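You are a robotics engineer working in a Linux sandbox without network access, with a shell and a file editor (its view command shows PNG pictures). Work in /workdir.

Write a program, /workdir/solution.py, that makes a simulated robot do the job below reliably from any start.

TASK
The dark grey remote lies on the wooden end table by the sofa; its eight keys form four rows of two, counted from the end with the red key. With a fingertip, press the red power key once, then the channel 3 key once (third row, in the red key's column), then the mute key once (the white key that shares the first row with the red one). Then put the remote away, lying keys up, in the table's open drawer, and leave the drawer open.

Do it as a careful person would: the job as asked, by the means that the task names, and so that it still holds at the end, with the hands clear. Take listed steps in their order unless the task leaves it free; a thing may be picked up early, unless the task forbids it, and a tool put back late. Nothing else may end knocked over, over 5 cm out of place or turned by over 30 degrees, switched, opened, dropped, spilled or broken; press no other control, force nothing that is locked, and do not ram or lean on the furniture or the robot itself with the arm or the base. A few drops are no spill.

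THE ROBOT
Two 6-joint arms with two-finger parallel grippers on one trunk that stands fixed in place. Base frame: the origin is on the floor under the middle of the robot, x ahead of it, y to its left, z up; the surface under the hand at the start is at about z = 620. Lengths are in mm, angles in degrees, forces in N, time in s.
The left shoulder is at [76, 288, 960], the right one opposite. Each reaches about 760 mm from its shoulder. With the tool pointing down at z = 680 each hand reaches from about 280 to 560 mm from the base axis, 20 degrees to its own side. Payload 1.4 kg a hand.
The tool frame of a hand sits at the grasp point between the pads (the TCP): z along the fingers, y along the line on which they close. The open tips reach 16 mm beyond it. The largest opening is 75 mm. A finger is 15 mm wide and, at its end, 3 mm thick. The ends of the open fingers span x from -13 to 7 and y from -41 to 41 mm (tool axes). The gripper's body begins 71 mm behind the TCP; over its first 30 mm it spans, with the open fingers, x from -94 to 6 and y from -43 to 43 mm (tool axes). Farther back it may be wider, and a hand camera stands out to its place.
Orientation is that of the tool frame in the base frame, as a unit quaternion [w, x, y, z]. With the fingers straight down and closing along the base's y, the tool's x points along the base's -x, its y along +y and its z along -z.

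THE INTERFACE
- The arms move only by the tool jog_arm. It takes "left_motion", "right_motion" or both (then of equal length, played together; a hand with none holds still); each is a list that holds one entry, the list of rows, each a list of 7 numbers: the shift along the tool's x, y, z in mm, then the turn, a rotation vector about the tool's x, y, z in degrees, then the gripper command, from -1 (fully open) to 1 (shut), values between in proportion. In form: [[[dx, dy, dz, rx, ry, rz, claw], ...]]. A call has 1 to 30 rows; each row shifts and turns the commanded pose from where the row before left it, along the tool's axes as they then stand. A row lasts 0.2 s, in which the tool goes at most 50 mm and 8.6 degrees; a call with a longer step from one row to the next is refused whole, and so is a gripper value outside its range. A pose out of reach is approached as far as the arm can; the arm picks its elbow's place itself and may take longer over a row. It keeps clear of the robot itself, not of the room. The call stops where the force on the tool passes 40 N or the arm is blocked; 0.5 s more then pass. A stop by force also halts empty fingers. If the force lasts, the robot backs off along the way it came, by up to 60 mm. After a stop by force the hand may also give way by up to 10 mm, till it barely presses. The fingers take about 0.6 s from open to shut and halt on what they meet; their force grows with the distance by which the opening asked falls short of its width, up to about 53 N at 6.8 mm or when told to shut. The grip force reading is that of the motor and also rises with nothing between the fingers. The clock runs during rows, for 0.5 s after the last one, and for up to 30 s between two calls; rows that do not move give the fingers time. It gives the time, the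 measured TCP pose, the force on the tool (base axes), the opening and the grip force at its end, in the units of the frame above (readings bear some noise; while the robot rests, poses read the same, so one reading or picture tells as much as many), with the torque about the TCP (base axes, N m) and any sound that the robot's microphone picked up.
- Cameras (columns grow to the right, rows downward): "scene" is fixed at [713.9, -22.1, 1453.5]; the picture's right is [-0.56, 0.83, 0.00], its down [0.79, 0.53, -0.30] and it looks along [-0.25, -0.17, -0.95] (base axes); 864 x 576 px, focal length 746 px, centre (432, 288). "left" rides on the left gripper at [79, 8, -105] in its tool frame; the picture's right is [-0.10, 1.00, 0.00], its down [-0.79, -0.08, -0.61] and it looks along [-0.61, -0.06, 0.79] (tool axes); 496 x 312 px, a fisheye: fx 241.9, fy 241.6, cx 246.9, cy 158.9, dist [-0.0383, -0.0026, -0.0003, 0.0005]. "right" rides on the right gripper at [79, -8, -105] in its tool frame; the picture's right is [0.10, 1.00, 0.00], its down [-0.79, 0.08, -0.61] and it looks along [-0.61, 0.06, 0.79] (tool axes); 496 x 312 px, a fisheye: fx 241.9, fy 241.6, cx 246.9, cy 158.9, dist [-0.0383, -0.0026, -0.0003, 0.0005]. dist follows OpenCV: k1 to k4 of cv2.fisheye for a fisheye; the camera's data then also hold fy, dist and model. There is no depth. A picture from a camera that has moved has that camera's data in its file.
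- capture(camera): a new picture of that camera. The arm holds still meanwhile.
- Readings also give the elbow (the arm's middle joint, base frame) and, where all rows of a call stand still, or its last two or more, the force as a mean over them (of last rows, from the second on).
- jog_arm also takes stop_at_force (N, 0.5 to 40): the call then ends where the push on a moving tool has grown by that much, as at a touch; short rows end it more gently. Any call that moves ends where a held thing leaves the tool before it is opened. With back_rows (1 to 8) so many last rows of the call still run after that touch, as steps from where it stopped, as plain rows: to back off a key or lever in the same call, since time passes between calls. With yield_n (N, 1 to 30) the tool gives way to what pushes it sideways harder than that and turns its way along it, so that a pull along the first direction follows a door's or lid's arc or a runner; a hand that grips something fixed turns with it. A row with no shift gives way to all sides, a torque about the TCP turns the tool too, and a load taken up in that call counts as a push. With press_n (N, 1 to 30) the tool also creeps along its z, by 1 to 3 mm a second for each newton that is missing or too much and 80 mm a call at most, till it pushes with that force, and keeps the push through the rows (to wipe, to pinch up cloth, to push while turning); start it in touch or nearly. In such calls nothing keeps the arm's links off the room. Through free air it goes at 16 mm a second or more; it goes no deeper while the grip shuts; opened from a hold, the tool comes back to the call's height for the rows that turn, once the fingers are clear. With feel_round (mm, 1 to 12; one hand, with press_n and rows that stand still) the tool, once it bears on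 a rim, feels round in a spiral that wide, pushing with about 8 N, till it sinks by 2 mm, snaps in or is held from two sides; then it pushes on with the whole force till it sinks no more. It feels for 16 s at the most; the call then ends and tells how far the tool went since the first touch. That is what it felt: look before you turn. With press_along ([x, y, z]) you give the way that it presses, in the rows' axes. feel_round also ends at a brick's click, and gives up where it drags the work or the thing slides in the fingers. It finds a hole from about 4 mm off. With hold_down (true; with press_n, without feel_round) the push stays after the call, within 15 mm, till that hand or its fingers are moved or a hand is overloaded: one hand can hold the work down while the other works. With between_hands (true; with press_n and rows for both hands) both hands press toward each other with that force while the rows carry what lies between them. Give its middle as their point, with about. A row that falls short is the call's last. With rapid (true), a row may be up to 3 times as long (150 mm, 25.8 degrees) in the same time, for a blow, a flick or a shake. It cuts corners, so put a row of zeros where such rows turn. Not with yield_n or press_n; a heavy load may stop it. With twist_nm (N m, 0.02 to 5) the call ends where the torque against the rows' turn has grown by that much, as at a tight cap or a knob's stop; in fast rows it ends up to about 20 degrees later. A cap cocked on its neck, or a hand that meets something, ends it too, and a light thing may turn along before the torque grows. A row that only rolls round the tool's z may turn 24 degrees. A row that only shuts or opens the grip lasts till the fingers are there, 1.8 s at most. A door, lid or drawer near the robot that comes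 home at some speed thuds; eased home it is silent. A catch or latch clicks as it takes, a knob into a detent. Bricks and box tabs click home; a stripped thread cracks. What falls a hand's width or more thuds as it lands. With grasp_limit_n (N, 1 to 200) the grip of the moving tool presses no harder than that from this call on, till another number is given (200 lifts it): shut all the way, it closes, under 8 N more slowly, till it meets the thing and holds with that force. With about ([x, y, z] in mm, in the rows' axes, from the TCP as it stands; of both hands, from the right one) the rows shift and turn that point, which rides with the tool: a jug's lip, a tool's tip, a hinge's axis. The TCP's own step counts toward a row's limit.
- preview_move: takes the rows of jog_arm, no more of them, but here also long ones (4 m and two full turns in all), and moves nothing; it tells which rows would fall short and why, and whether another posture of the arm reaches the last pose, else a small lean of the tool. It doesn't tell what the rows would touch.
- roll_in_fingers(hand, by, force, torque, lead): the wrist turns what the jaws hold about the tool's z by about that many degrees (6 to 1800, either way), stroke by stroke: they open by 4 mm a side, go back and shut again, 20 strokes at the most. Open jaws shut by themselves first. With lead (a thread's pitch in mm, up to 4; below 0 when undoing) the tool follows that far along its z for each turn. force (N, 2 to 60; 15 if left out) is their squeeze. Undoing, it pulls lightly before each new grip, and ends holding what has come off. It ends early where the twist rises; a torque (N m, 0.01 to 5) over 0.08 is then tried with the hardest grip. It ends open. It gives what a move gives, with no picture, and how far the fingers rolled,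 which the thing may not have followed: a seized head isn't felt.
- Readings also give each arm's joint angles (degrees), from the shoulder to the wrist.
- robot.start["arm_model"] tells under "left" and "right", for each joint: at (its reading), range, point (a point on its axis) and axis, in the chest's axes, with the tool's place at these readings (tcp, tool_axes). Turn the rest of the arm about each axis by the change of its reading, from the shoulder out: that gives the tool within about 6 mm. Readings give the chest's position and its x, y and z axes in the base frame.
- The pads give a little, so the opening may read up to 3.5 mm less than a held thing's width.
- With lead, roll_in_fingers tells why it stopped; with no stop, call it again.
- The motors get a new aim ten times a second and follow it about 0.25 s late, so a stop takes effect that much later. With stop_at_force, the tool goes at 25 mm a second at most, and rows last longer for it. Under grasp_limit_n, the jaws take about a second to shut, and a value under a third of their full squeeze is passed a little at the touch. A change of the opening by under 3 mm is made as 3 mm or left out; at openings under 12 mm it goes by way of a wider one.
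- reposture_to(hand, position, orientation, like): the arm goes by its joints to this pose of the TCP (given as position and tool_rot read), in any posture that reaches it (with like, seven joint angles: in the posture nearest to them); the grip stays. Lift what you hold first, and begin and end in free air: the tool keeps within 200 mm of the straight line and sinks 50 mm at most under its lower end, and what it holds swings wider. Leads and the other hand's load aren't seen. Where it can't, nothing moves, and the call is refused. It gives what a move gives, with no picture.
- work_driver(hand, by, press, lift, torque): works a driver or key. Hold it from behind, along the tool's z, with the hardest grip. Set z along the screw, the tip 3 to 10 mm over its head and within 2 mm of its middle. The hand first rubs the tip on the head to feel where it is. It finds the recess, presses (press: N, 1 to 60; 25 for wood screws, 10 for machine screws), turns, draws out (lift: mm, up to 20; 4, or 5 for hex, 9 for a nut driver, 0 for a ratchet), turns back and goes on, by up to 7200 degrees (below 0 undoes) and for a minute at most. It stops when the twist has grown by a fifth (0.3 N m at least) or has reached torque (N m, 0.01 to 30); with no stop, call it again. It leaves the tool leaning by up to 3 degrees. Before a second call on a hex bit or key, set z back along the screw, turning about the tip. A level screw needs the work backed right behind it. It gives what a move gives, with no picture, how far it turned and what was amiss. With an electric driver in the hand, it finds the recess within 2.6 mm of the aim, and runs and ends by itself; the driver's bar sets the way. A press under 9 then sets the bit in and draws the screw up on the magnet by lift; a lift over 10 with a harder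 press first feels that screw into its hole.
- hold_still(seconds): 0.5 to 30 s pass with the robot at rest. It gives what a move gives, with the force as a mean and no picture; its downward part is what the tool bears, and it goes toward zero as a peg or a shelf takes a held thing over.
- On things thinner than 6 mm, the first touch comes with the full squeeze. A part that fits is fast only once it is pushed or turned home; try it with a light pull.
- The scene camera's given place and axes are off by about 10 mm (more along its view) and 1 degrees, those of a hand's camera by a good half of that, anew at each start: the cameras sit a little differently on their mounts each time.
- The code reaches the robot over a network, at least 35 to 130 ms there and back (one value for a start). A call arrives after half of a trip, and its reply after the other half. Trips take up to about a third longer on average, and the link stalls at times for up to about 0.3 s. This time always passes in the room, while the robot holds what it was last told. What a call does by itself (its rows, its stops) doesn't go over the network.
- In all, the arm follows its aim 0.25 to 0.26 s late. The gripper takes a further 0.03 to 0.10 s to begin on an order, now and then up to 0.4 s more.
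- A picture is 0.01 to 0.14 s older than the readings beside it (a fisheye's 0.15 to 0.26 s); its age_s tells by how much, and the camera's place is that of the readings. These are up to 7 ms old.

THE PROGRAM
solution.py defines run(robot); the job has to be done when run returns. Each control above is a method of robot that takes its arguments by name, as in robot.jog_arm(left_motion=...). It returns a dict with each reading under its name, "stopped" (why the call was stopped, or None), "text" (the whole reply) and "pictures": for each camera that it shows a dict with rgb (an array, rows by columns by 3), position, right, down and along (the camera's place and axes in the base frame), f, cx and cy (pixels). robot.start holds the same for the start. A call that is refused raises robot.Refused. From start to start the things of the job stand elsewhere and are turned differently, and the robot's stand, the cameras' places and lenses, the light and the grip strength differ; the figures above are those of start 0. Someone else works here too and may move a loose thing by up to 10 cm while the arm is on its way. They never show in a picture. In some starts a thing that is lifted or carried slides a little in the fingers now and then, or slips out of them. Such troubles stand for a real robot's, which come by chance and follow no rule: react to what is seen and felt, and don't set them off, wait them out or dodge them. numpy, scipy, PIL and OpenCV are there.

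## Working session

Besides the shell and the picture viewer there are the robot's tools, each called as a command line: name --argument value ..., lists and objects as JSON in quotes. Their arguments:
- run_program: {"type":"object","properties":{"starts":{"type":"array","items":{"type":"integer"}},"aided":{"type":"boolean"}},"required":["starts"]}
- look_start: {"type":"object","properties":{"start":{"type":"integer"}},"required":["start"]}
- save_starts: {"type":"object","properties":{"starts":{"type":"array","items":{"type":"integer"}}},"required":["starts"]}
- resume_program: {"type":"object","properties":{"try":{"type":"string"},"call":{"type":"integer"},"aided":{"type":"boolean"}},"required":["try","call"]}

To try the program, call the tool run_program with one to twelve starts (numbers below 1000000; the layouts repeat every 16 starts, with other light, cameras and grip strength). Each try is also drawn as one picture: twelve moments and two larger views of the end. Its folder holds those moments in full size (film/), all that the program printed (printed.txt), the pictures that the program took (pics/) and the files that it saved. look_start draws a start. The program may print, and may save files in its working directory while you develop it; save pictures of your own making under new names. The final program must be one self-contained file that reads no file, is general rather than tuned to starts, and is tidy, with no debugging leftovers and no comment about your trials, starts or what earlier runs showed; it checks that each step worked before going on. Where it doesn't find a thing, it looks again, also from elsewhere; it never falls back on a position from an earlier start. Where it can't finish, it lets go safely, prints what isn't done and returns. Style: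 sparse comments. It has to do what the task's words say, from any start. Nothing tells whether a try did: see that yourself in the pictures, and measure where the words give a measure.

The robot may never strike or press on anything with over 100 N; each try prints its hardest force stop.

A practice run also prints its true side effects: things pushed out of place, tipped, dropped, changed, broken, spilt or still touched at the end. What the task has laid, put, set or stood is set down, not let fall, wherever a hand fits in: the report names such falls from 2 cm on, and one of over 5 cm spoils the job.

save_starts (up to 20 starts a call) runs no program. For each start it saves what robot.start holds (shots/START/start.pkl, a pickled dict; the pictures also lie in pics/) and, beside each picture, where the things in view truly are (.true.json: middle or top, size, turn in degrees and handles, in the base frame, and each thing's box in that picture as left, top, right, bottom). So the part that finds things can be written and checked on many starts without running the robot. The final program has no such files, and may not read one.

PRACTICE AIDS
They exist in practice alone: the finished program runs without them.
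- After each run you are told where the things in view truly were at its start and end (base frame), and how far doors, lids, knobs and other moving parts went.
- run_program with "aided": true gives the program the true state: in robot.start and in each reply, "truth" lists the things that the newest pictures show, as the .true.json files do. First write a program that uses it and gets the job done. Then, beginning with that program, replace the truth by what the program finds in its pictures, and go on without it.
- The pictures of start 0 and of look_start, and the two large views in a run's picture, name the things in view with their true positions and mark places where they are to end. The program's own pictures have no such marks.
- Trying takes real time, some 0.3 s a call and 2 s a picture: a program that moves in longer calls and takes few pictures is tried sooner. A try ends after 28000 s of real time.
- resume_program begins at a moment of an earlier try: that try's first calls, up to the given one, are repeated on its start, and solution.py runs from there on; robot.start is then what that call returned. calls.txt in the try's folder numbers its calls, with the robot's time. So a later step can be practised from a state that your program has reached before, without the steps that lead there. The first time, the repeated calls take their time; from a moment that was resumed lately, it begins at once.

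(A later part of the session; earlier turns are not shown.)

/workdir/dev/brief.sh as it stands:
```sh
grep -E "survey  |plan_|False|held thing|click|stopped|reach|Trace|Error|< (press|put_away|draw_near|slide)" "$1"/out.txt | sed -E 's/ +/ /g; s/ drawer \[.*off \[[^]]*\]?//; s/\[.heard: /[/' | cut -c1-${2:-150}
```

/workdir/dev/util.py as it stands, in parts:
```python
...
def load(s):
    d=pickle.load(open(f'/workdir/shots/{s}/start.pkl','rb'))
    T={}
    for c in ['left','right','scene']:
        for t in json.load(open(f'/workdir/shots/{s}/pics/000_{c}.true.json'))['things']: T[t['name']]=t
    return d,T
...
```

run_program --starts '[129,130,132,133,135,136,138,139,140,141]'

```text
start 129: the program ran to its end; ended at 115 s after 69 calls; force stops 0; side effects: none; picture: runs/017_start129/film.png
truly, at the start (base frame, mm): remote power key middle [535.0, 113.0, 641.0], slid to -0.0 (shut 0.0, open 2.0); remote channel three key middle [490.0, 164.0, 641.0], slid to -0.0 (shut 0.0, open 2.0); remote mute key middle [516.0, 96.0, 641.0], slid to -0.0 (shut 0.0, open 2.0); television remote middle [484.0, 151.0, 629.0], turned -138.0 degrees; inside of the end table drawer top [417.0, 57.0, 466.0], turned -45.0 degrees; remote next key middle [448.0, 172.0, 641.0], slid to -0.0 (shut 0.0, open 2.0); remote back key middle [467.0, 189.0, 641.0], slid to -0.0 (shut 0.0, open 2.0); remote channel four key middle [471.0, 146.0, 641.0], slid to -0.0 (shut 0.0, open 2.0); remote channel two key middle [493.0, 121.0, 641.0], slid to -0.0 (shut 0.0, open 2.0); remote channel one key middle [513.0, 138.0, 641.0], slid to -0.0 (shut 0.0, open 2.0); paper tissue middle [665.0, 191.0, 736.0], turned -18.0 degrees; tissue box middle [665.0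, 191.0, 655.0], turned -18.0 degrees; end table drawer middle [375.0, 14.0, 501.0], slid to 310.0 (shut 0.0, open 315.0); rooted pothos cutting middle [735.0, 403.0, 727.0], turned -135.0 degrees; jet brooch middle [711.0, 328.0, 628.0], turned -105.0 degrees
truly, at the end (base frame, mm): remote power key middle [436.0, -48.0, 487.0], slid to -0.0 (shut 0.0, open 2.0); remote channel three key middle [387.0, -1.0, 487.0], slid to -0.0 (shut 0.0, open 2.0); remote mute key middle [417.0, -67.0, 487.0], slid to -0.0 (shut 0.0, open 2.0); television remote middle [382.0, -14.0, 475.0], turned -135.0 degrees; inside of the end table drawer top [417.0, 57.0, 466.0], turned -45.0 degrees
truly, parts that move: remote power key slides from 0 (shut) to 2 (open) mm: -0 at the start, -0 to 2 on the way, -0 at the end; remote channel three key slides from 0 (shut) to 2 (open) mm: -0 at the start, -0 to 2 on the way, -0 at the end; remote mute key slides from 0 (shut) to 2 (open) mm: -0 at the start, -0 to 2 on the way, -0 at the end; remote next key slides from 0 (shut) to 2 (open) mm: -0 at the start, -0 to -0 on the way, -0 at the end; remote back key slides from 0 (shut) to 2 (open) mm: -0 at the start, -0 to -0 on the way, -0 at the end; remote channel four key slides from 0 (shut) to 2 (open) mm: -0 at the start, -0 to -0 on the way, -0 at the end; remote channel two key slides from 0 (shut) to 2 (open) mm: -0 at the start, -0 to -0 on the way, -0 at the end; remote channel one key slides from 0 (shut) to 2 (open) mm: -0 at the start, -0 to -0 on the way, -0 at the end
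Done: press the power key
Done: press the channel 3 key
Done: press the mute key
Done: lay the remote keys up in the drawer

start 130: the program ran to its end; ended at 159 s after 95 calls; force stops 0; side effects: none; picture: runs/017_start130/film.png
truly, at the start (base frame, mm): remote power key middle [686.0, 158.0, 641.0], slid to -0.0 (shut 0.0, open 2.0); remote channel three key middle [620.0, 171.0, 641.0], slid to -0.0 (shut 0.0, open 2.0); remote mute key middle [681.0, 132.0, 641.0], slid to -0.0 (shut 0.0, open 2.0); television remote middle [623.0, 157.0, 629.0], turned -101.0 degrees; inside of the end table drawer top [435.0, 45.0, 466.0], turned -90.0 degrees; remote back key middle [586.0, 177.0, 641.0], slid to -0.0 (shut 0.0, open 2.0); remote next key middle [581.0, 152.0, 641.0], slid to -0.0 (shut 0.0, open 2.0); remote channel four key middle [615.0, 145.0, 641.0], slid to -0.0 (shut 0.0, open 2.0); remote channel one key middle [653.0, 164.0, 641.0], slid to -0.0 (shut 0.0, open 2.0); remote channel two key middle [648.0, 139.0, 641.0], slid to -0.0 (shut 0.0, open 2.0); end table drawer middle [375.0, 45.0, 501.0], slid to 310.0 (shut 0.0, open 315.0); paper tissue middle [705.0, -35.0, 736.0], turned -63.0 degrees; tissue box middle [705.0, -35.0, 655.0], turned -63.0 degrees
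truly, at the end (base frame, mm): remote power key middle [361.0, 113.0, 487.0], slid to -0.0 (shut 0.0, open 2.0); remote channel three key middle [342.0, 47.0, 487.0], slid to -0.0 (shut 0.0, open 2.0); remote mute key middle [386.0, 106.0, 487.0], slid to -0.0 (shut 0.0, open 2.0); television remote middle [356.0, 50.0, 475.0], turned -16.0 degrees; inside of the end table drawer top [435.0, 45.0, 466.0], turned -90.0 degrees
truly, parts that move: remote power key slides from 0 (shut) to 2 (open) mm: -0 at the start, -0 to 2 on the way, -0 at the end; remote channel three key slides from 0 (shut) to 2 (open) mm: -0 at the start, -0 to 2 on the way, -0 at the end; remote mute key slides from 0 (shut) to 2 (open) mm: -0 at the start, -0 to 2 on the way, -0 at the end; remote back key slides from 0 (shut) to 2 (open) mm: -0 at the start, -0 to -0 on the way, -0 at the end; remote next key slides from 0 (shut) to 2 (open) mm: -0 at the start, -0 to -0 on the way, -0 at the end; remote channel four key slides from 0 (shut) to 2 (open) mm: -0 at the start, -0 to -0 on the way, -0 at the end; remote channel one key slides from 0 (shut) to 2 (open) mm: -0 at the start, -0 to -0 on the way, -0 at the end; remote channel two key slides from 0 (shut) to 2 (open) mm: -0 at the start, -0 to -0 on the way, -0 at the end
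Done: press the power key
Done: press the channel 3 key
Done: press the mute key
Done: lay the remote keys up in the drawer

start 132: the program ran to its end; ended at 112 s after 70 calls; force stops 0; side effects: none; picture: runs/017_start132/film.png
truly, at the start (base frame, mm): remote power key middle [508.0, 309.0, 641.0], slid to -0.0 (shut 0.0, open 2.0); remote channel three key middle [500.0, 376.0, 641.0], slid to -0.0 (shut 0.0, open 2.0); remote mute key middle [482.0, 306.0, 641.0], slid to -0.0 (shut 0.0, open 2.0); television remote middle [488.0, 369.0, 629.0], turned -173.0 degrees; inside of the end table drawer top [385.0, 295.0, 466.0], turned -90.0 degrees; remote channel two key middle [478.0, 340.0, 641.0], slid to -0.0 (shut 0.0, open 2.0); remote channel four key middle [474.0, 373.0, 641.0], slid to -0.0 (shut 0.0, open 2.0); remote next key middle [470.0, 407.0, 641.0], slid to -0.0 (shut 0.0, open 2.0); remote channel one key middle [504.0, 343.0, 641.0], slid to -0.0 (shut 0.0, open 2.0); remote back key middle [496.0, 410.0, 641.0], slid to -0.0 (shut 0.0, open 2.0); end table drawer middle [325.0, 295.0, 501.0], slid to 310.0 (shut 0.0, open 315.0); paper tissue middle [655.0, 215.0, 736.0], turned -63.0 degrees
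truly, at the end (base frame, mm): remote power key middle [339.0, 234.0, 487.0], slid to -0.0 (shut 0.0, open 2.0); remote channel three key middle [325.0, 301.0, 487.0], slid to -0.0 (shut 0.0, open 2.0); remote mute key middle [314.0, 229.0, 487.0], slid to -0.0 (shut 0.0, open 2.0); television remote middle [314.0, 292.0, 475.0], turned -168.0 degrees; inside of the end table drawer top [385.0, 295.0, 466.0], turned -90.0 degrees
truly, parts that move: remote power key slides from 0 (shut) to 2 (open) mm: -0 at the start, -0 to 2 on the way, -0 at the end; remote channel three key slides from 0 (shut) to 2 (open) mm: -0 at the start, -0 to 2 on the way, -0 at the end; remote mute key slides from 0 (shut) to 2 (open) mm: -0 at the start, -0 to 2 on the way, -0 at the end; remote channel two key slides from 0 (shut) to 2 (open) mm: -0 at the start, -0 to -0 on the way, -0 at the end; remote channel four key slides from 0 (shut) to 2 (open) mm: -0 at the start, -0 to -0 on the way, -0 at the end; remote next key slides from 0 (shut) to 2 (open) mm: -0 at the start, -0 to -0 on the way, -0 at the end; remote channel one key slides from 0 (shut) to 2 (open) mm: -0 at the start, -0 to -0 on the way, -0 at the end; remote back key slides from 0 (shut) to 2 (open) mm: -0 at the start, -0 to -0 on the way, -0 at the end
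Done: press the power key
Done: press the channel 3 key
Done: press the mute key
Done: lay the remote keys up in the drawer

start 133: the program ran to its end; ended at 130 s after 90 calls; force stops 0; side effects: none; picture: runs/017_start133/film.png
truly, at the start (base frame, mm): remote power key middle [323.0, 455.0, 641.0], slid to -0.0 (shut 0.0, open 2.0); remote channel three key middle [385.0, 483.0, 641.0], slid to -0.0 (shut 0.0, open 2.0); remote mute key middle [313.0, 479.0, 641.0], slid to -0.0 (shut 0.0, open 2.0); television remote middle [375.0, 492.0, 629.0], turned 114.0 degrees; inside of the end table drawer top [417.0, 269.0, 466.0], turned -45.0 degrees; remote channel one key middle [354.0, 469.0, 641.0], slid to -0.0 (shut 0.0, open 2.0); remote channel two key middle [344.0, 493.0, 641.0], slid to -0.0 (shut 0.0, open 2.0); remote channel four key middle [375.0, 507.0, 641.0], slid to -0.0 (shut 0.0, open 2.0); remote back key middle [416.0, 497.0, 641.0], slid to -0.0 (shut 0.0, open 2.0); remote next key middle [406.0, 520.0, 641.0], slid to -0.0 (shut 0.0, open 2.0); paper tissue middle [665.0, 403.0, 736.0], turned -18.0 degrees; tissue box middle [665.0, 403.0, 655.0], turned -18.0 degrees
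truly, at the end (base frame, mm): remote power key middle [318.0, 249.0, 487.0], slid to -0.0 (shut 0.0, open 2.0); remote channel three key middle [376.0, 213.0, 487.0], slid to -0.0 (shut 0.0, open 2.0); remote mute key middle [332.0, 271.0, 487.0], slid to -0.0 (shut 0.0, open 2.0); television remote middle [377.0, 227.0, 475.0], turned 58.0 degrees; inside of the end table drawer top [417.0, 269.0, 466.0], turned -45.0 degrees
truly, parts that move: remote power key slides from 0 (shut) to 2 (open) mm: -0 at the start, -0 to 2 on the way, -0 at the end; remote channel three key slides from 0 (shut) to 2 (open) mm: -0 at the start, -0 to 2 on the way, -0 at the end; remote mute key slides from 0 (shut) to 2 (open) mm: -0 at the start, -0 to 2 on the way, -0 at the end; remote channel one key slides from 0 (shut) to 2 (open) mm: -0 at the start, -0 to -0 on the way, -0 at the end; remote channel two key slides from 0 (shut) to 2 (open) mm: -0 at the start, -0 to -0 on the way, -0 at the end; remote channel four key slides from 0 (shut) to 2 (open) mm: -0 at the start, -0 to -0 on the way, -0 at the end; remote back key slides from 0 (shut) to 2 (open) mm: -0 at the start, -0 to -0 on the way, -0 at the end; remote next key slides from 0 (shut) to 2 (open) mm: -0 at the start, -0 to -0 on the way, -0 at the end
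Done: press the power key
Done: press the channel 3 key
Done: press the mute key
Done: lay the remote keys up in the drawer

start 135: the program ran to its end; ended at 159 s after 100 calls; force stops 0; side effects: none; picture: runs/017_start135/film.png
truly, at the start (base frame, mm): remote power key middle [637.0, -206.0, 641.0], slid to -0.0 (shut 0.0, open 2.0); remote channel three key middle [597.0, -151.0, 641.0], slid to -0.0 (shut 0.0, open 2.0); remote mute key middle [616.0, -221.0, 641.0], slid to -0.0 (shut 0.0, open 2.0); television remote middle [590.0, -163.0, 629.0], turned -144.0 degrees; inside of the end table drawer top [410.0, -134.0, 466.0], turned -135.0 degrees; paper tissue middle [544.0, -382.0, 736.0], turned -108.0 degrees; tissue box middle [544.0, -382.0, 655.0], turned -108.0 degrees; remote channel two key middle [596.0, -194.0, 641.0], slid to -0.0 (shut 0.0, open 2.0); remote channel four key middle [576.0, -166.0, 641.0], slid to -0.0 (shut 0.0, open 2.0); remote next key middle [556.0, -139.0, 641.0], slid to -0.0 (shut 0.0, open 2.0); remote channel one key middle [617.0, -178.0, 641.0], slid to -0.0 (shut 0.0, open 2.0); remote back key middle [577.0, -123.0, 641.0], slid to -0.0 (shut 0.0, open 2.0); rooted pothos cutting middle [756.0, -452.0, 727.0], turned 135.0 degrees; end table drawer middle [368.0, -92.0, 501.0], slid to 310.0 (shut 0.0, open 315.0); cutting jar middle [757.0, -453.0, 673.0], turned 135.0 degrees
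truly, at the end (base frame, mm): remote power key middle [418.0, -31.0, 487.0], slid to -0.0 (shut 0.0, open 2.0); remote channel three key middle [359.0, -64.0, 487.0], slid to -0.0 (shut 0.0, open 2.0); remote mute key middle [431.0, -54.0, 487.0], slid to -0.0 (shut 0.0, open 2.0); television remote middle [371.0, -72.0, 475.0], turned -61.0 degrees; inside of the end table drawer top [410.0, -134.0, 466.0], turned -135.0 degrees
truly, parts that move: remote power key slides from 0 (shut) to 2 (open) mm: -0 at the start, -0 to 2 on the way, -0 at the end; remote channel three key slides from 0 (shut) to 2 (open) mm: -0 at the start, -0 to 2 on the way, -0 at the end; remote mute key slides from 0 (shut) to 2 (open) mm: -0 at the start, -0 to 2 on the way, -0 at the end; remote channel two key slides from 0 (shut) to 2 (open) mm: -0 at the start, -0 to -0 on the way, -0 at the end; remote channel four key slides from 0 (shut) to 2 (open) mm: -0 at the start, -0 to -0 on the way, -0 at the end; remote next key slides from 0 (shut) to 2 (open) mm: -0 at the start, -0 to -0 on the way, -0 at the end; remote channel one key slides from 0 (shut) to 2 (open) mm: -0 at the start, -0 to -0 on the way, -0 at the end; remote back key slides from 0 (shut) to 2 (open) mm: -0 at the start, -0 to -0 on the way, -0 at the end
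Done: press the power key
Done: press the channel 3 key
Done: press the mute key
Done: lay the remote keys up in the drawer

start 136: the program ran to its end; ended at 147 s after 95 calls; force stops 0; side effects: none; picture: runs/017_start136/film.png
truly, at the start (base frame, mm): remote power key middle [616.0, -76.0, 641.0], slid to -0.0 (shut 0.0, open 2.0); remote channel three key middle [563.0, -118.0, 641.0], slid to -0.0 (shut 0.0, open 2.0); remote mute key middle [632.0, -96.0, 641.0], slid to -0.0 (shut 0.0, open 2.0); television remote middle [576.0, -124.0, 629.0], turned -52.0 degrees; inside of the end table drawer top [410.0, -134.0, 466.0], turned -135.0 degrees; paper tissue middle [544.0, -382.0, 736.0], turned -108.0 degrees; tissue box middle [544.0, -382.0, 655.0], turned -108.0 degrees; remote back key middle [536.0, -139.0, 641.0], slid to -0.0 (shut 0.0, open 2.0); remote next key middle [552.0, -159.0, 641.0], slid to -0.0 (shut 0.0, open 2.0); remote channel four key middle [579.0, -138.0, 641.0], slid to -0.0 (shut 0.0, open 2.0); remote channel one key middle [590.0, -97.0, 641.0], slid to -0.0 (shut 0.0, open 2.0); remote channel two key middle [606.0, -117.0, 641.0], slid to -0.0 (shut 0.0, open 2.0); end table drawer middle [368.0, -92.0, 501.0], slid to 310.0 (shut 0.0, open 315.0)
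truly, at the end (base frame, mm): remote power key middle [389.0, -21.0, 487.0], slid to -0.0 (shut 0.0, open 2.0); remote channel three key middle [353.0, -78.0, 487.0], slid to -0.0 (shut 0.0, open 2.0); remote mute key middle [411.0, -34.0, 487.0], slid to -0.0 (shut 0.0, open 2.0); television remote middle [367.0, -80.0, 475.0], turned -32.0 degrees; inside of the end table drawer top [410.0, -134.0, 466.0], turned -135.0 degrees
truly, parts that move: remote power key slides from 0 (shut) to 2 (open) mm: -0 at the start, -0 to 2 on the way, -0 at the end; remote channel three key slides from 0 (shut) to 2 (open) mm: -0 at the start, -0 to 2 on the way, -0 at the end; remote mute key slides from 0 (shut) to 2 (open) mm: -0 at the start, -0 to 2 on the way, -0 at the end; remote back key slides from 0 (shut) to 2 (open) mm: -0 at the start, -0 to -0 on the way, -0 at the end; remote next key slides from 0 (shut) to 2 (open) mm: -0 at the start, -0 to -0 on the way, -0 at the end; remote channel four key slides from 0 (shut) to 2 (open) mm: -0 at the start, -0 to -0 on the way, -0 at the end; remote channel one key slides from 0 (shut) to 2 (open) mm: -0 at the start, -0 to -0 on the way, -0 at the end; remote channel two key slides from 0 (shut) to 2 (open) mm: -0 at the start, -0 to -0 on the way, -0 at the end
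Done: press the power key
Done: press the channel 3 key
Done: press the mute key
Done: lay the remote keys up in the drawer

start 138: the program ran to its end; ended at 117 s after 69 calls; force stops 0; side effects: none; picture: runs/017_start138/film.png
truly, at the start (base frame, mm): remote power key middle [332.0, 244.0, 641.0], slid to -0.0 (shut 0.0, open 2.0); remote channel three key middle [362.0, 304.0, 641.0], slid to -0.0 (shut 0.0, open 2.0); remote mute key middle [309.0, 255.0, 641.0], slid to -0.0 (shut 0.0, open 2.0); television remote middle [348.0, 305.0, 629.0], turned 153.0 degrees; inside of the end table drawer top [505.0, 85.0, 466.0], turned 0.0 degrees; remote next key middle [354.0, 347.0, 641.0], slid to -0.0 (shut 0.0, open 2.0); remote back key middle [378.0, 335.0, 641.0], slid to -0.0 (shut 0.0, open 2.0); remote channel four key middle [339.0, 316.0, 641.0], slid to -0.0 (shut 0.0, open 2.0); remote channel two key middle [324.0, 286.0, 641.0], slid to -0.0 (shut 0.0, open 2.0); remote channel one key middle [347.0, 274.0, 641.0], slid to -0.0 (shut 0.0, open 2.0); rooted pothos cutting middle [485.0, 554.0, 727.0], turned -90.0 degrees; paper tissue middle [585.0, 355.0, 736.0], turned 27.0 degrees; cutting jar middle [485.0, 555.0, 673.0], turned -90.0 degrees; jet brooch middle [520.0, 484.0, 628.0], turned -60.0 degrees; tissue box middle [585.0, 355.0, 655.0], turned 27.0 degrees; sofa table lamp middle [610.0, 715.0, 968.0], turned 0.0 degrees
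truly, at the end (base frame, mm): remote power key middle [451.0, 36.0, 487.0], slid to -0.0 (shut 0.0, open 2.0); remote channel three key middle [509.0, 0.0, 487.0], slid to -0.0 (shut 0.0, open 2.0); remote mute key middle [465.0, 58.0, 487.0], slid to -0.0 (shut 0.0, open 2.0); television remote middle [511.0, 14.0, 475.0], turned 58.0 degrees; inside of the end table drawer top [505.0, 85.0, 466.0], turned 0.0 degrees
truly, parts that move: remote power key slides from 0 (shut) to 2 (open) mm: -0 at the start, -0 to 2 on the way, -0 at the end; remote channel three key slides from 0 (shut) to 2 (open) mm: -0 at the start, -0 to 2 on the way, -0 at the end; remote mute key slides from 0 (shut) to 2 (open) mm: -0 at the start, -0 to 2 on the way, -0 at the end; remote next key slides from 0 (shut) to 2 (open) mm: -0 at the start, -0 to -0 on the way, -0 at the end; remote back key slides from 0 (shut) to 2 (open) mm: -0 at the start, -0 to -0 on the way, -0 at the end; remote channel four key slides from 0 (shut) to 2 (open) mm: -0 at the start, -0 to -0 on the way, -0 at the end; remote channel two key slides from 0 (shut) to 2 (open) mm: -0 at the start, -0 to -0 on the way, -0 at the end; remote channel one key slides from 0 (shut) to 2 (open) mm: -0 at the start, -0 to -0 on the way, -0 at the end
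Done: press the power key
Done: press the channel 3 key
Done: press the mute key
Done: lay the remote keys up in the drawer

start 139: the program ran to its end; ended at 135 s after 94 calls; force stops 0; side effects: none; picture: runs/017_start139/film.png
truly, at the start (base frame, mm): remote power key middle [404.0, 322.0, 641.0], slid to -0.0 (shut 0.0, open 2.0); remote channel three key middle [440.0, 380.0, 641.0], slid to -0.0 (shut 0.0, open 2.0); remote mute key middle [382.0, 336.0, 641.0], slid to -0.0 (shut 0.0, open 2.0); television remote middle [426.0, 382.0, 629.0], turned 148.0 degrees; inside of the end table drawer top [417.0, 198.0, 466.0], turned -45.0 degrees; remote channel two key middle [400.0, 365.0, 641.0], slid to -0.0 (shut 0.0, open 2.0); remote channel one key middle [422.0, 351.0, 641.0], slid to -0.0 (shut 0.0, open 2.0); remote channel four key middle [418.0, 394.0, 641.0], slid to -0.0 (shut 0.0, open 2.0); remote next key middle [436.0, 423.0, 641.0], slid to -0.0 (shut 0.0, open 2.0); remote back key middle [458.0, 409.0, 641.0], slid to -0.0 (shut 0.0, open 2.0); paper tissue middle [665.0, 332.0, 736.0], turned -18.0 degrees; end table drawer middle [375.0, 156.0, 501.0], slid to 310.0 (shut 0.0, open 315.0); tissue box middle [665.0, 332.0, 655.0], turned -18.0 degrees
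truly, at the end (base frame, mm): remote power key middle [312.0, 171.0, 487.0], slid to -0.0 (shut 0.0, open 2.0); remote channel three key middle [370.0, 136.0, 487.0], slid to -0.0 (shut 0.0, open 2.0); remote mute key middle [325.0, 193.0, 487.0], slid to -0.0 (shut 0.0, open 2.0); television remote middle [372.0, 151.0, 475.0], turned 60.0 degrees; inside of the end table drawer top [417.0, 198.0, 466.0], turned -45.0 degrees
truly, parts that move: remote power key slides from 0 (shut) to 2 (open) mm: -0 at the start, -0 to 2 on the way, -0 at the end; remote channel three key slides from 0 (shut) to 2 (open) mm: -0 at the start, -0 to 2 on the way, -0 at the end; remote mute key slides from 0 (shut) to 2 (open) mm: -0 at the start, -0 to 2 on the way, -0 at the end; remote channel two key slides from 0 (shut) to 2 (open) mm: -0 at the start, -0 to -0 on the way, -0 at the end; remote channel one key slides from 0 (shut) to 2 (open) mm: -0 at the start, -0 to -0 on the way, -0 at the end; remote channel four key slides from 0 (shut) to 2 (open) mm: -0 at the start, -0 to -0 on the way, -0 at the end; remote next key slides from 0 (shut) to 2 (open) mm: -0 at the start, -0 to -0 on the way, -0 at the end; remote back key slides from 0 (shut) to 2 (open) mm: -0 at the start, -0 to -0 on the way, -0 at the end
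Done: press the power key
Done: press the channel 3 key
Done: press the mute key
Done: lay the remote keys up in the drawer

start 140: the program ran to its end; ended at 111 s after 72 calls; force stops 0; side effects: none; picture: runs/017_start140/film.png
truly, at the start (base frame, mm): remote power key middle [507.0, 395.0, 641.0], slid to -0.0 (shut 0.0, open 2.0); remote channel three key middle [469.0, 451.0, 641.0], slid to -0.0 (shut 0.0, open 2.0); remote mute key middle [486.0, 381.0, 641.0], slid to -0.0 (shut 0.0, open 2.0); television remote middle [462.0, 439.0, 629.0], turned -146.0 degrees; inside of the end table drawer top [417.0, 339.0, 466.0], turned -45.0 degrees; remote next key middle [428.0, 465.0, 641.0], slid to -0.0 (shut 0.0, open 2.0); remote channel four key middle [448.0, 437.0, 641.0], slid to -0.0 (shut 0.0, open 2.0); remote channel two key middle [467.0, 409.0, 641.0], slid to -0.0 (shut 0.0, open 2.0); remote back key middle [450.0, 480.0, 641.0], slid to -0.0 (shut 0.0, open 2.0); remote channel one key middle [488.0, 423.0, 641.0], slid to -0.0 (shut 0.0, open 2.0); end table drawer middle [375.0, 297.0, 501.0], slid to 310.0 (shut 0.0, open 315.0); paper tissue middle [665.0, 474.0, 736.0], turned -18.0 degrees; tissue box middle [665.0, 474.0, 655.0], turned -18.0 degrees
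truly, at the end (base frame, mm): remote power key middle [398.0, 209.0, 487.0], slid to -0.0 (shut 0.0, open 2.0); remote channel three key middle [383.0, 275.0, 487.0], slid to -0.0 (shut 0.0, open 2.0); remote mute key middle [372.0, 203.0, 487.0], slid to -0.0 (shut 0.0, open 2.0); television remote middle [371.0, 266.0, 475.0], turned -167.0 degrees; inside of the end table drawer top [417.0, 339.0, 466.0], turned -45.0 degrees
truly, parts that move: remote power key slides from 0 (shut) to 2 (open) mm: -0 at the start, -0 to 2 on the way, -0 at the end; remote channel three key slides from 0 (shut) to 2 (open) mm: -0 at the start, -0 to 2 on the way, -0 at the end; remote mute key slides from 0 (shut) to 2 (open) mm: -0 at the start, -0 to 2 on the way, -0 at the end; remote next key slides from 0 (shut) to 2 (open) mm: -0 at the start, -0 to -0 on the way, -0 at the end; remote channel four key slides from 0 (shut) to 2 (open) mm: -0 at the start, -0 to -0 on the way, -0 at the end; remote channel two key slides from 0 (shut) to 2 (open) mm: -0 at the start, -0 to -0 on the way, -0 at the end; remote back key slides from 0 (shut) to 2 (open) mm: -0 at the start, -0 to -0 on the way, -0 at the end; remote channel one key slides from 0 (shut) to 2 (open) mm: -0 at the start, -0 to -0 on the way, -0 at the end
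Done: press the power key
Done: press the channel 3 key
Done: press the mute key
Done: lay the remote keys up in the drawer

start 141: the program ran to its end; ended at 148 s after 92 calls; force stops 0; side effects: none; picture: runs/017_start141/film.png
truly, at the start (base frame, mm): remote power key middle [688.0, -90.0, 641.0], slid to -0.0 (shut 0.0, open 2.0); remote channel three key middle [620.0, -91.0, 641.0], slid to -0.0 (shut 0.0, open 2.0); remote mute key middle [688.0, -116.0, 641.0], slid to -0.0 (shut 0.0, open 2.0); television remote middle [626.0, -104.0, 629.0], turned -89.0 degrees; inside of the end table drawer top [410.0, -134.0, 466.0], turned -135.0 degrees; paper tissue middle [544.0, -382.0, 736.0], turned -108.0 degrees; tissue box middle [544.0, -382.0, 655.0], turned -108.0 degrees; remote next key middle [586.0, -118.0, 641.0], slid to -0.0 (shut 0.0, open 2.0); remote back key middle [586.0, -92.0, 641.0], slid to -0.0 (shut 0.0, open 2.0); remote channel four key middle [620.0, -117.0, 641.0], slid to -0.0 (shut 0.0, open 2.0); end table drawer middle [368.0, -92.0, 501.0], slid to 310.0 (shut 0.0, open 315.0); remote channel two key middle [654.0, -117.0, 641.0], slid to -0.0 (shut 0.0, open 2.0); remote channel one key middle [654.0, -91.0, 641.0], slid to -0.0 (shut 0.0, open 2.0)
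truly, at the end (base frame, mm): remote power key middle [416.0, -34.0, 487.0], slid to -0.0 (shut 0.0, open 2.0); remote channel three key middle [356.0, -66.0, 487.0], slid to -0.0 (shut 0.0, open 2.0); remote mute key middle [428.0, -57.0, 487.0], slid to -0.0 (shut 0.0, open 2.0); television remote middle [367.0, -74.0, 475.0], turned -62.0 degrees; inside of the end table drawer top [410.0, -134.0, 466.0], turned -135.0 degrees
truly, parts that move: remote power key slides from 0 (shut) to 2 (open) mm: -0 at the start, -0 to 2 on the way, -0 at the end; remote channel three key slides from 0 (shut) to 2 (open) mm: -0 at the start, -0 to 2 on the way, -0 at the end; remote mute key slides from 0 (shut) to 2 (open) mm: -0 at the start, -0 to 2 on the way, -0 at the end; remote next key slides from 0 (shut) to 2 (open) mm: -0 at the start, -0 to -0 on the way, -0 at the end; remote back key slides from 0 (shut) to 2 (open) mm: -0 at the start, -0 to -0 on the way, -0 at the end; remote channel four key slides from 0 (shut) to 2 (open) mm: -0 at the start, -0 to -0 on the way, -0 at the end; end table drawer slides from 0 (shut) to 315 (open) mm: 310 at the start, 310 to 310.1 on the way, 310.1 at the end; remote channel two key slides from 0 (shut) to 2 (open) mm: -0 at the start, -0 to -0 on the way, -0 at the end
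Done: press the power key
Done: press the channel 3 key
Done: press the mute key
Done: lay the remote keys up in the drawer
```

```bash
cd /workdir/runs; for r in 017_*; do echo == $r; sh ../dev/brief.sh $r 140 | grep -v "plan_grip.*inf\|plan_slide.*inf\|reach_down True\|> reach_down\|< press True"; done
```

```text
== 017_start129
 9.8 < survey [482. 153.4 620. ] h-138 s0.0 
 36.9 jog left 10 [533.0, 103.3, 654.9] [-1.9, 0.9, 9.1] 0.0 [click']
 48.8 jog left 11 [485.8, 156.4, 654.3] [-2.0, 1.4, 9.2] 0.0 [click']
 56.9 jog left 10 [512.4, 85.7, 655.0] [-4.5, 2.8, 8.9] 0.0 [click']
 69.3 < survey [482.1 153.3 620. ] h-138 s0.0 
 69.3 plan_grip left 1.3 at -3 pitch -14 lean 0
 87.7 plan_carry 0.4 h15 n11 spot [ -0. 15. 466.] h0 s0.0 abs [370.6 -13. 466. ] drawer [360. -2.3 0. ] h-136 s0.0
 105.6 < put_away True 
== 017_start130
 9.8 < survey [644.1 156.9 620. ] h-102 s0.0 
 9.8 plan_slide left 15.2 w75 at [ -1. -39.4] pitch -28 lean -4 to [550.2 196.9 620. ] h-12 s0.0
 46.7 < slide_nearer True 
 59.8 < survey [553.5 198.7 620. ] h-14 s0.0 
 80.1 jog left 10 [531.3, 261.2, 653.8] [3.4, -1.3, 8.9] 0.0 [click']
 88.3 jog left 10 [516.2, 192.4, 653.9] [-3.0, 1.3, 9.5] 0.0 [click']
 98.0 jog left 10 [559.9, 254.1, 653.9] [-3.8, 0.1, 9.2] 0.0 [click']
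 107.6 < survey [553.8 198.8 620. ] h-14 s0.0 
 107.6 plan_grip left 0.4 at -1 pitch -0 lean 0
 130.2 plan_carry 0.4 h11 n14 spot [ 0. 0. 466.] h-195 s0.0 abs [352. 52.1 466. ] drawer [352. 52.1 0. ] h-182 s0.0
 148.2 < put_away True 
== 017_start132
 9.7 < survey [489.8 368. 620. ] h-173 s0.0 
 32.1 jog left 10 [511.0, 309.5, 654.5] [-2.2, -0.2, 8.1] 0.0 [click']
 44.1 jog left 10 [499.2, 380.2, 654.4] [1.5, 0.2, 8.2] 0.0 [click']
 52.1 jog left 10 [482.0, 307.6, 654.3] [-4.1, -0.1, 7.4] 0.0 [click']
 60.8 < survey [489.7 368. 620. ] h-173 s0.0 
 60.8 plan_grip left 0.7 at -1 pitch -0 lean 0
 82.6 plan_carry 0.6 h14 n11 spot [ 0. 0. 466.] h15 s0.0 abs [308.2 295.8 466. ] drawer [308.2 295.8 0. ] h-180 s0.0
 101.2 < put_away True 
== 017_start133
 9.4 < survey [386.2 497.6 620. ] h-245 s0.0 
 32.4 jog left 9 [321.1, 470.6, 656.2] [-0.3, -1.7, 6.3] 0.0 [click']
 40.2 jog left 10 [387.3, 497.6, 655.9] [-2.2, -0.4, 7.6] 0.0 [click']
 48.2 jog left 10 [309.0, 495.4, 656.8] [-0.7, -1.7, 6.6] 0.0 [click']
 56.5 < survey [386.1 497.6 620. ] h-245 s0.0 
 56.5 plan_grip left 0.9 at -1 pitch -0 lean 0
 73.7 < pick_up False 
 80.8 < put_away False 
 87.0 < survey [385.1 496.7 620. ] h-246 s0.0 
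 87.0 plan_grip left 0.9 at -1 pitch -0 lean 0
 103.5 plan_carry 0.9 h16 n19 spot [ -0. -0. 466.] h-165 s0.0 abs [362.1 222.9 466. ] drawer [362.1 222.9 0. ] h-135 s0.0
 122.7 < put_away True 
== 017_start135
 10.3 < survey [ 594.6 -157.7 620. ] h-144 s0.0 
 10.3 plan_slide right 7.4 w75 at [ 2.1 -37.6] pitch -21 lean 8 to [ 452.7 -234.4 620. ] h-54 s0.0
 51.5 < slide_nearer True 
 59.0 < survey [ 450.6 -227.1 620. ] h-55 s0.0 
 79.9 jog right 10 [492.8, -179.5, 655.7] [-0.6, 0.4, 9.2] 0.0 [click']
 90.0 jog right 10 [438.8, -220.8, 656.0] [-1.0, 0.2, 9.3] 0.0 [click']
 101.8 jog right 10 [506.8, -202.5, 655.8] [-4.3, -1.4, 8.7] 0.0 [click']
 113.3 < survey [ 450.4 -226.7 620. ] h-56 s0.0 
 113.3 plan_grip right 0.7 at -1 pitch -7 lean 0
 132.8 plan_carry 0.3 h16 n11 spot [ 0. -0. 466.] h-195 s0.0 abs [359.5 -73.4 466. ] drawer [359.5 -73.4 0. ] h-226 s0.0
 150.3 < put_away True 
== 017_start136
 9.7 < survey [ 560.5 -115.8 620. ] h-52 s0.0 
 9.7 plan_slide right 2.4 w75 at [ 0. -35.8] pitch -14 lean 0 to [ 431.1 -242.5 620. ] h-37 s0.0
 50.7 < slide_nearer True 
 59.7 < survey [ 441.3 -239.2 620. ] h-37 s0.0 
 75.8 jog right 10 [480.9, -191.1, 657.7] [-1.4, -1.3, 8.6] 0.0 [click']
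 85.9 jog right 10 [438.0, -248.0, 657.8] [-1.6, -1.5, 9.6] 0.0 [click']
 93.7 jog right 9 [502.2, -206.3, 657.7] [-2.2, 0.0, 8.3] 0.0 [click']
 102.7 < survey [ 441.2 -239.1 620. ] h-37 s0.0 
 102.7 plan_grip right 1.4 at 1 pitch -0 lean 0
 121.4 plan_carry 0.3 h16 n11 spot [ 0. 0. 466.] h-165 s0.0 abs [355.6 -77.4 466. ] drawer [355.6 -77.4 0. ] h-225 s0.0
 126.8 < look False #31 [355.8 -76.8 554.4] h-30 s0.1 tip [ 0.2 -2.9 2.9] zax [ 0.4 -0.6] trail [-0.5 -2.1 3.4] w55.4 
 138.5 < put_away True 
== 017_start138
 10.3 < survey [355.9 312.6 620. ] h-207 s0.0 
 32.9 jog left 10 [329.9, 241.4, 656.0] [-0.2, 0.9, 4.1] 0.0 [click']
 41.1 jog left 10 [361.4, 302.2, 655.5] [-1.7, 0.1, 8.6] 0.0 [click']
 51.3 jog left 10 [307.2, 252.3, 656.0] [-1.0, 2.0, 6.5] 0.0 [click']
 60.2 < survey [355.9 312.6 620. ] h-207 s0.0 
 60.2 plan_grip left 6.4 at 6 pitch -28 lean -0
 60.2 plan_grip right 22.0 at 48 pitch -35 lean -0
 87.2 plan_carry 4.8 h18 n18 spot [-15. -0. 466.] h-210 s0.0 abs [501.1 22.2 466. ] drawer [500.9 7.2 0. ] h-90 s0.0
 107.9 < put_away True 
== 017_start139
 9.8 < survey [434.8 390.1 620. ] h-213 s0.0 
 32.0 jog left 10 [407.7, 321.7, 653.8] [-0.9, -0.9, 7.3] 0.0 [click']
 41.7 jog left 9 [443.4, 382.9, 654.1] [1.2, 0.6, 6.9] 0.0 [click']
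 52.0 jog left 11 [385.0, 336.2, 654.1] [-2.3, 0.4, 7.9] 0.0 [click']
 59.9 < survey [434.8 390.1 620. ] h-213 s0.0 
 59.9 plan_grip left 1.1 at 1 pitch -7 lean -0
 77.3 plan_carry 1.1 h17 n14 spot [ 0. 0. 466.] h-150 s0.0 abs [359.1 149.3 466. ] drawer [359.1 149.3 0. ] h-136 s0.0
 80.0 jog left 14 [398.8, 298.5, 657.8] [-0.8, -0.2, 0.3] 0.0 stopped in row 7 (left hand): the held thing left the tool; the commanded pose
 80.0 < carry False 
 84.3 < put_away False 
 91.2 < survey [406.7 356.7 620. ] h-229 s0.0 
 91.2 plan_grip left 1.0 at -1 pitch -0 lean 0
 109.1 plan_carry 1.0 h15 n13 spot [ 0. 0. 466.] h-165 s0.0 abs [359.1 148.9 466. ] drawer [359.1 148.9 0. ] h-136 s0.0
 126.7 < put_away True 
== 017_start140
 9.9 < survey [461.2 449.7 620. ] h-146 s0.0 
 35.8 jog left 10 [505.7, 393.2, 655.1] [-1.6, 0.3, 8.8] 0.0 [click']
 45.9 jog left 11 [469.6, 449.7, 655.1] [-1.2, -1.1, 9.5] 0.0 [click']
 53.5 jog left 10 [486.1, 378.0, 655.2] [-1.8, 0.2, 7.8] 0.0 [click']
 61.8 < survey [461.3 449.7 620. ] h-146 s0.0 
 61.8 plan_grip left 2.1 at -23 pitch -14 lean 0
 78.9 < look False #18 [460.4 438.4 617.5] h-144 s2.2 tip [ -0.1 -23.3 3.1] zax [ 0.1 13.9] trail [ 1.2 -1.7 4.7] w75.1 
 82.8 plan_carry 0.6 h14 n11 spot [ 0. 15. 466.] h-30 s0.0 abs [366.6 270.5 466. ] drawer [356.1 281.2 0. ] h-136 s0.0
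 101.5 < put_away True 
== 017_start141
 9.4 < survey [ 614. -112.7 620. ] h-90 s0.0 
 9.4 plan_slide right 4.5 w75 at [ 0. -39.4] pitch -28 lean 0 to [ 454.7 -233.6 620. ] h-60 s0.0
 45.8 < slide_nearer True 
 53.6 < survey [ 456.1 -227.7 620. ] h-60 s0.0 
 72.0 jog right 10 [515.0, -167.2, 654.5] [-2.5, -2.0, 7.1] 0.0 [click']
 83.3 jog right 10 [455.4, -205.5, 654.2] [0.5, 0.2, 7.8] 0.0 [click']
 91.1 jog right 10 [530.6, -193.5, 654.6] [-3.3, 0.2, 6.8] 0.0 [click']
 102.8 < survey [ 456. -227.7 620. ] h-60 s0.0 
 102.8 plan_grip right 1.0 at 1 pitch -0 lean 0
 121.7 plan_carry 0.3 h13 n11 spot [ 0. -0. 466.] h-195 s0.0 abs [355.5 -73.5 466. ] drawer [355.5 -73.5 0. ] h-226 s0.0
 139.3 < put_away True 
```

View /workdir/runs/017_start141/film.png

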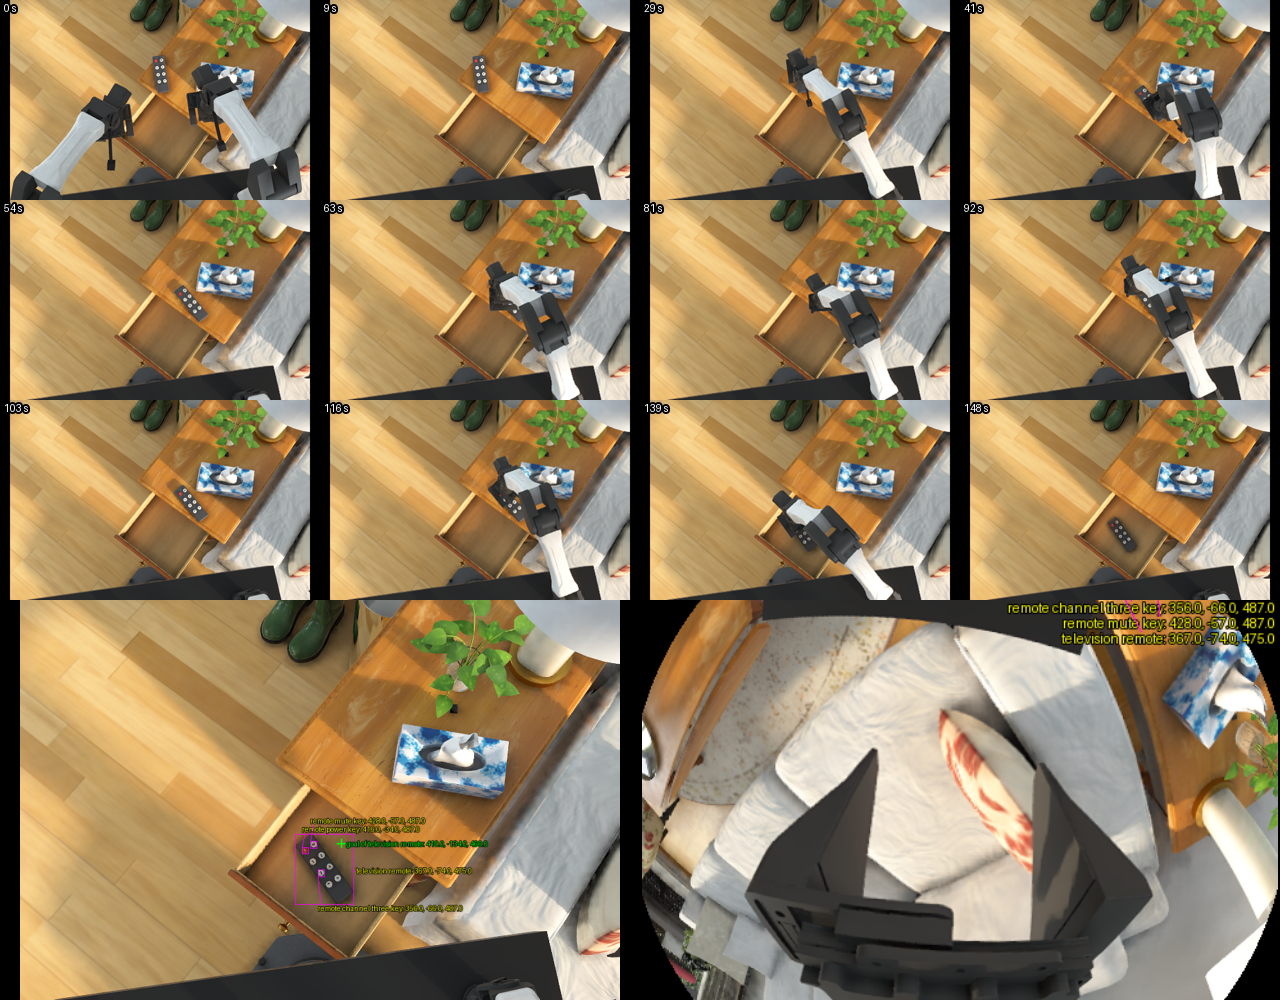

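```bash
cd /workdir/runs; for r in 017_start133 017_start139; do echo == $r; awk '/< reach_down True/{f=1} f' $r/out.txt | grep -v "hover\|approach" | cut -c1-190 | head -16; done; for r in 017_*; do echo $r $(awk '/< reach_down True/{n=0; s=""} /< look/{n++; if(n<=3) s=s" "$7" "$8"/"} END{print s}' $r/out.txt); done; python3 - <<'EOF'
import json,glob
f=sorted(glob.glob('/workdir/shots/13/pics/*scene*.true.json'))
t=json.load(open(f[0]))
for x in (t if isinstance(t,list) else t['things']):
    if 'drawer' in x['name']: print(x)
EOF
```

```text
== 017_start133
  70.3    < reach_down True 
  72.0    < look True #16 [373.3 500.  617.9] h-244 s2.4 tip [0.1 1.  2.4] zax [-0.1  0.3] trail [-0.7  0.5  5.5] w55.6 
  73.7    < look True #17 [372.8 499.6 619.1] h-244 s1.8 tip [ 0.1  1.6 20.6] zax [0.2 0.2] trail [-2.2 -0.3 -5.7] w56.4 
  73.7   < pick_up False 
  73.7   > set_down 620.0
  75.1    jog left 1 [373.0, 499.5, 655.4] [-0.2, 0.5, 0.5] 40.4  
  75.9    jog left 1 [373.5, 499.8, 655.1] [-3.0, -1.2, -0.6] 40.4  
  76.7    jog left 1 [373.3, 499.6, 656.2] [-0.8, -0.1, 0.6] 40.4  
  79.7    < look True #18 [373.8 499.8 619.3] h-244 s1.7 tip [ 0.3 -0.7 68.2] zax [0.1 0.1] trail [-0.4  0.5 -3.8] w75.2 
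  80.8    jog left 1 [375.9, 500.7, 702.8] [3.2, 2.5, -1.7] 75.2  
  80.8   < set_down True 
  80.8  < put_away False 
  80.8  > survey
  87.0  < survey  [385.1 496.7 620. ] h-246 s0.0 drawer [373.4 219.2   0. ] h-135 s0.0 off [ -8.6   5.9 -13.7   9.8 -11.3   3.7 -11.3   3.1] 
  87.0  > put_away
  87.0   > pick_up
== 017_start139
  73.9    < reach_down True 
  75.6    < look True #18 [425.1 385.7 617. ] h-212 s3.0 tip [-0.2 -0.3  3.1] zax [-0.4 -6.6] trail [1.7 1.3 4.4] w55.4 
  77.3    < look True #19 [420.9 384.9 636.7] h-212 s2.6 tip [-0.2 -0.3  3.1] zax [-0.6 -6.7] trail [-2.3  0.6 -5.3] w55.4 
  77.3   < pick_up True 
  77.3   > carry
  77.3    plan_carry 1.1 h17 n14 spot [  0.   0. 466.] h-150 s0.0 abs [359.1 149.3 466. ] drawer [359.1 149.3   0. ] h-136 s0.0
  80.0    jog left 14 [398.8, 298.5, 657.8] [-0.8, -0.2, 0.3] 0.0 stopped in row 7 (left hand): the held thing left the tool; the commanded pose is now the measured one ['stopped in row 7 (l
  80.0   < carry False 
  83.1   < look True #20 [400.2 350.  619.4] h-229 s2.5 tip [-37.2  35.3  65.4] zax [-1.9 -3.7] trail [-0.7 -1.  -4.1] w74.9 
  84.3   jog left 1 [398.1, 297.5, 698.7] [3.1, -0.4, -1.6] 74.9  
  84.3  < put_away False 
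  84.3  > survey
  91.2  < survey  [406.7 356.7 620. ] h-229 s0.0 drawer [367.7 154.5   0. ] h-136 s0.0 off [-8.  -3.2 -9.3 -7.8 -8.5 -5.2 -6.5 -6.7] 
  91.2  > put_away
  91.2   > pick_up
  91.2    plan_grip left 1.0 at -1 pitch -0 lean 0
017_start129 143.7 617.6]/ 146.9 634.7]/ -17.2 645.5]/
017_start130 197.5 615.5]/ 199.1 630.7]/ 53.1 634.3]/
017_start132 373.6 615.7]/ 372.7 633.6]/ 297. 637.7]/
017_start133 497.8 617.8]/ 496.6 636.2]/ 220.7 638.9]/
017_start135 451.3 -231.3/ 446. -232.2/ -75.7 638.9]/
017_start136 454.8 -246.7/ 448.7 -248.6/ -76.4 642.4]/
017_start138 304.5 617.2]/ 304.2 638.4]/ 32.4 644.8]/
017_start139 350.4 615.8]/ 349.3 635.5]/ 146.6 638.6]/
017_start140 438.8 617.5]/ 436. 633.9]/ 276.1 639.4]/
017_start141 468. -217./ 463.4 -218.3/ -74.5 634.7]/
{'name': 'inside of the end table drawer', 'top': [410.0, -134.0, 466.0], 'size': [316.0, 400.0], 'yaw': -135.0}
{'name': 'end table drawer', 'centre': [368.0, -92.0, 501.0], 'handles': [[236.0, 40.0, 521.0]], 'moves': 'slides', 'axis': [-0.71, 0.71, 0.0], 'now': 310.0, 'shut_open': [0.0, 315.0], 'box': [285, 272, 557, 561]}
```

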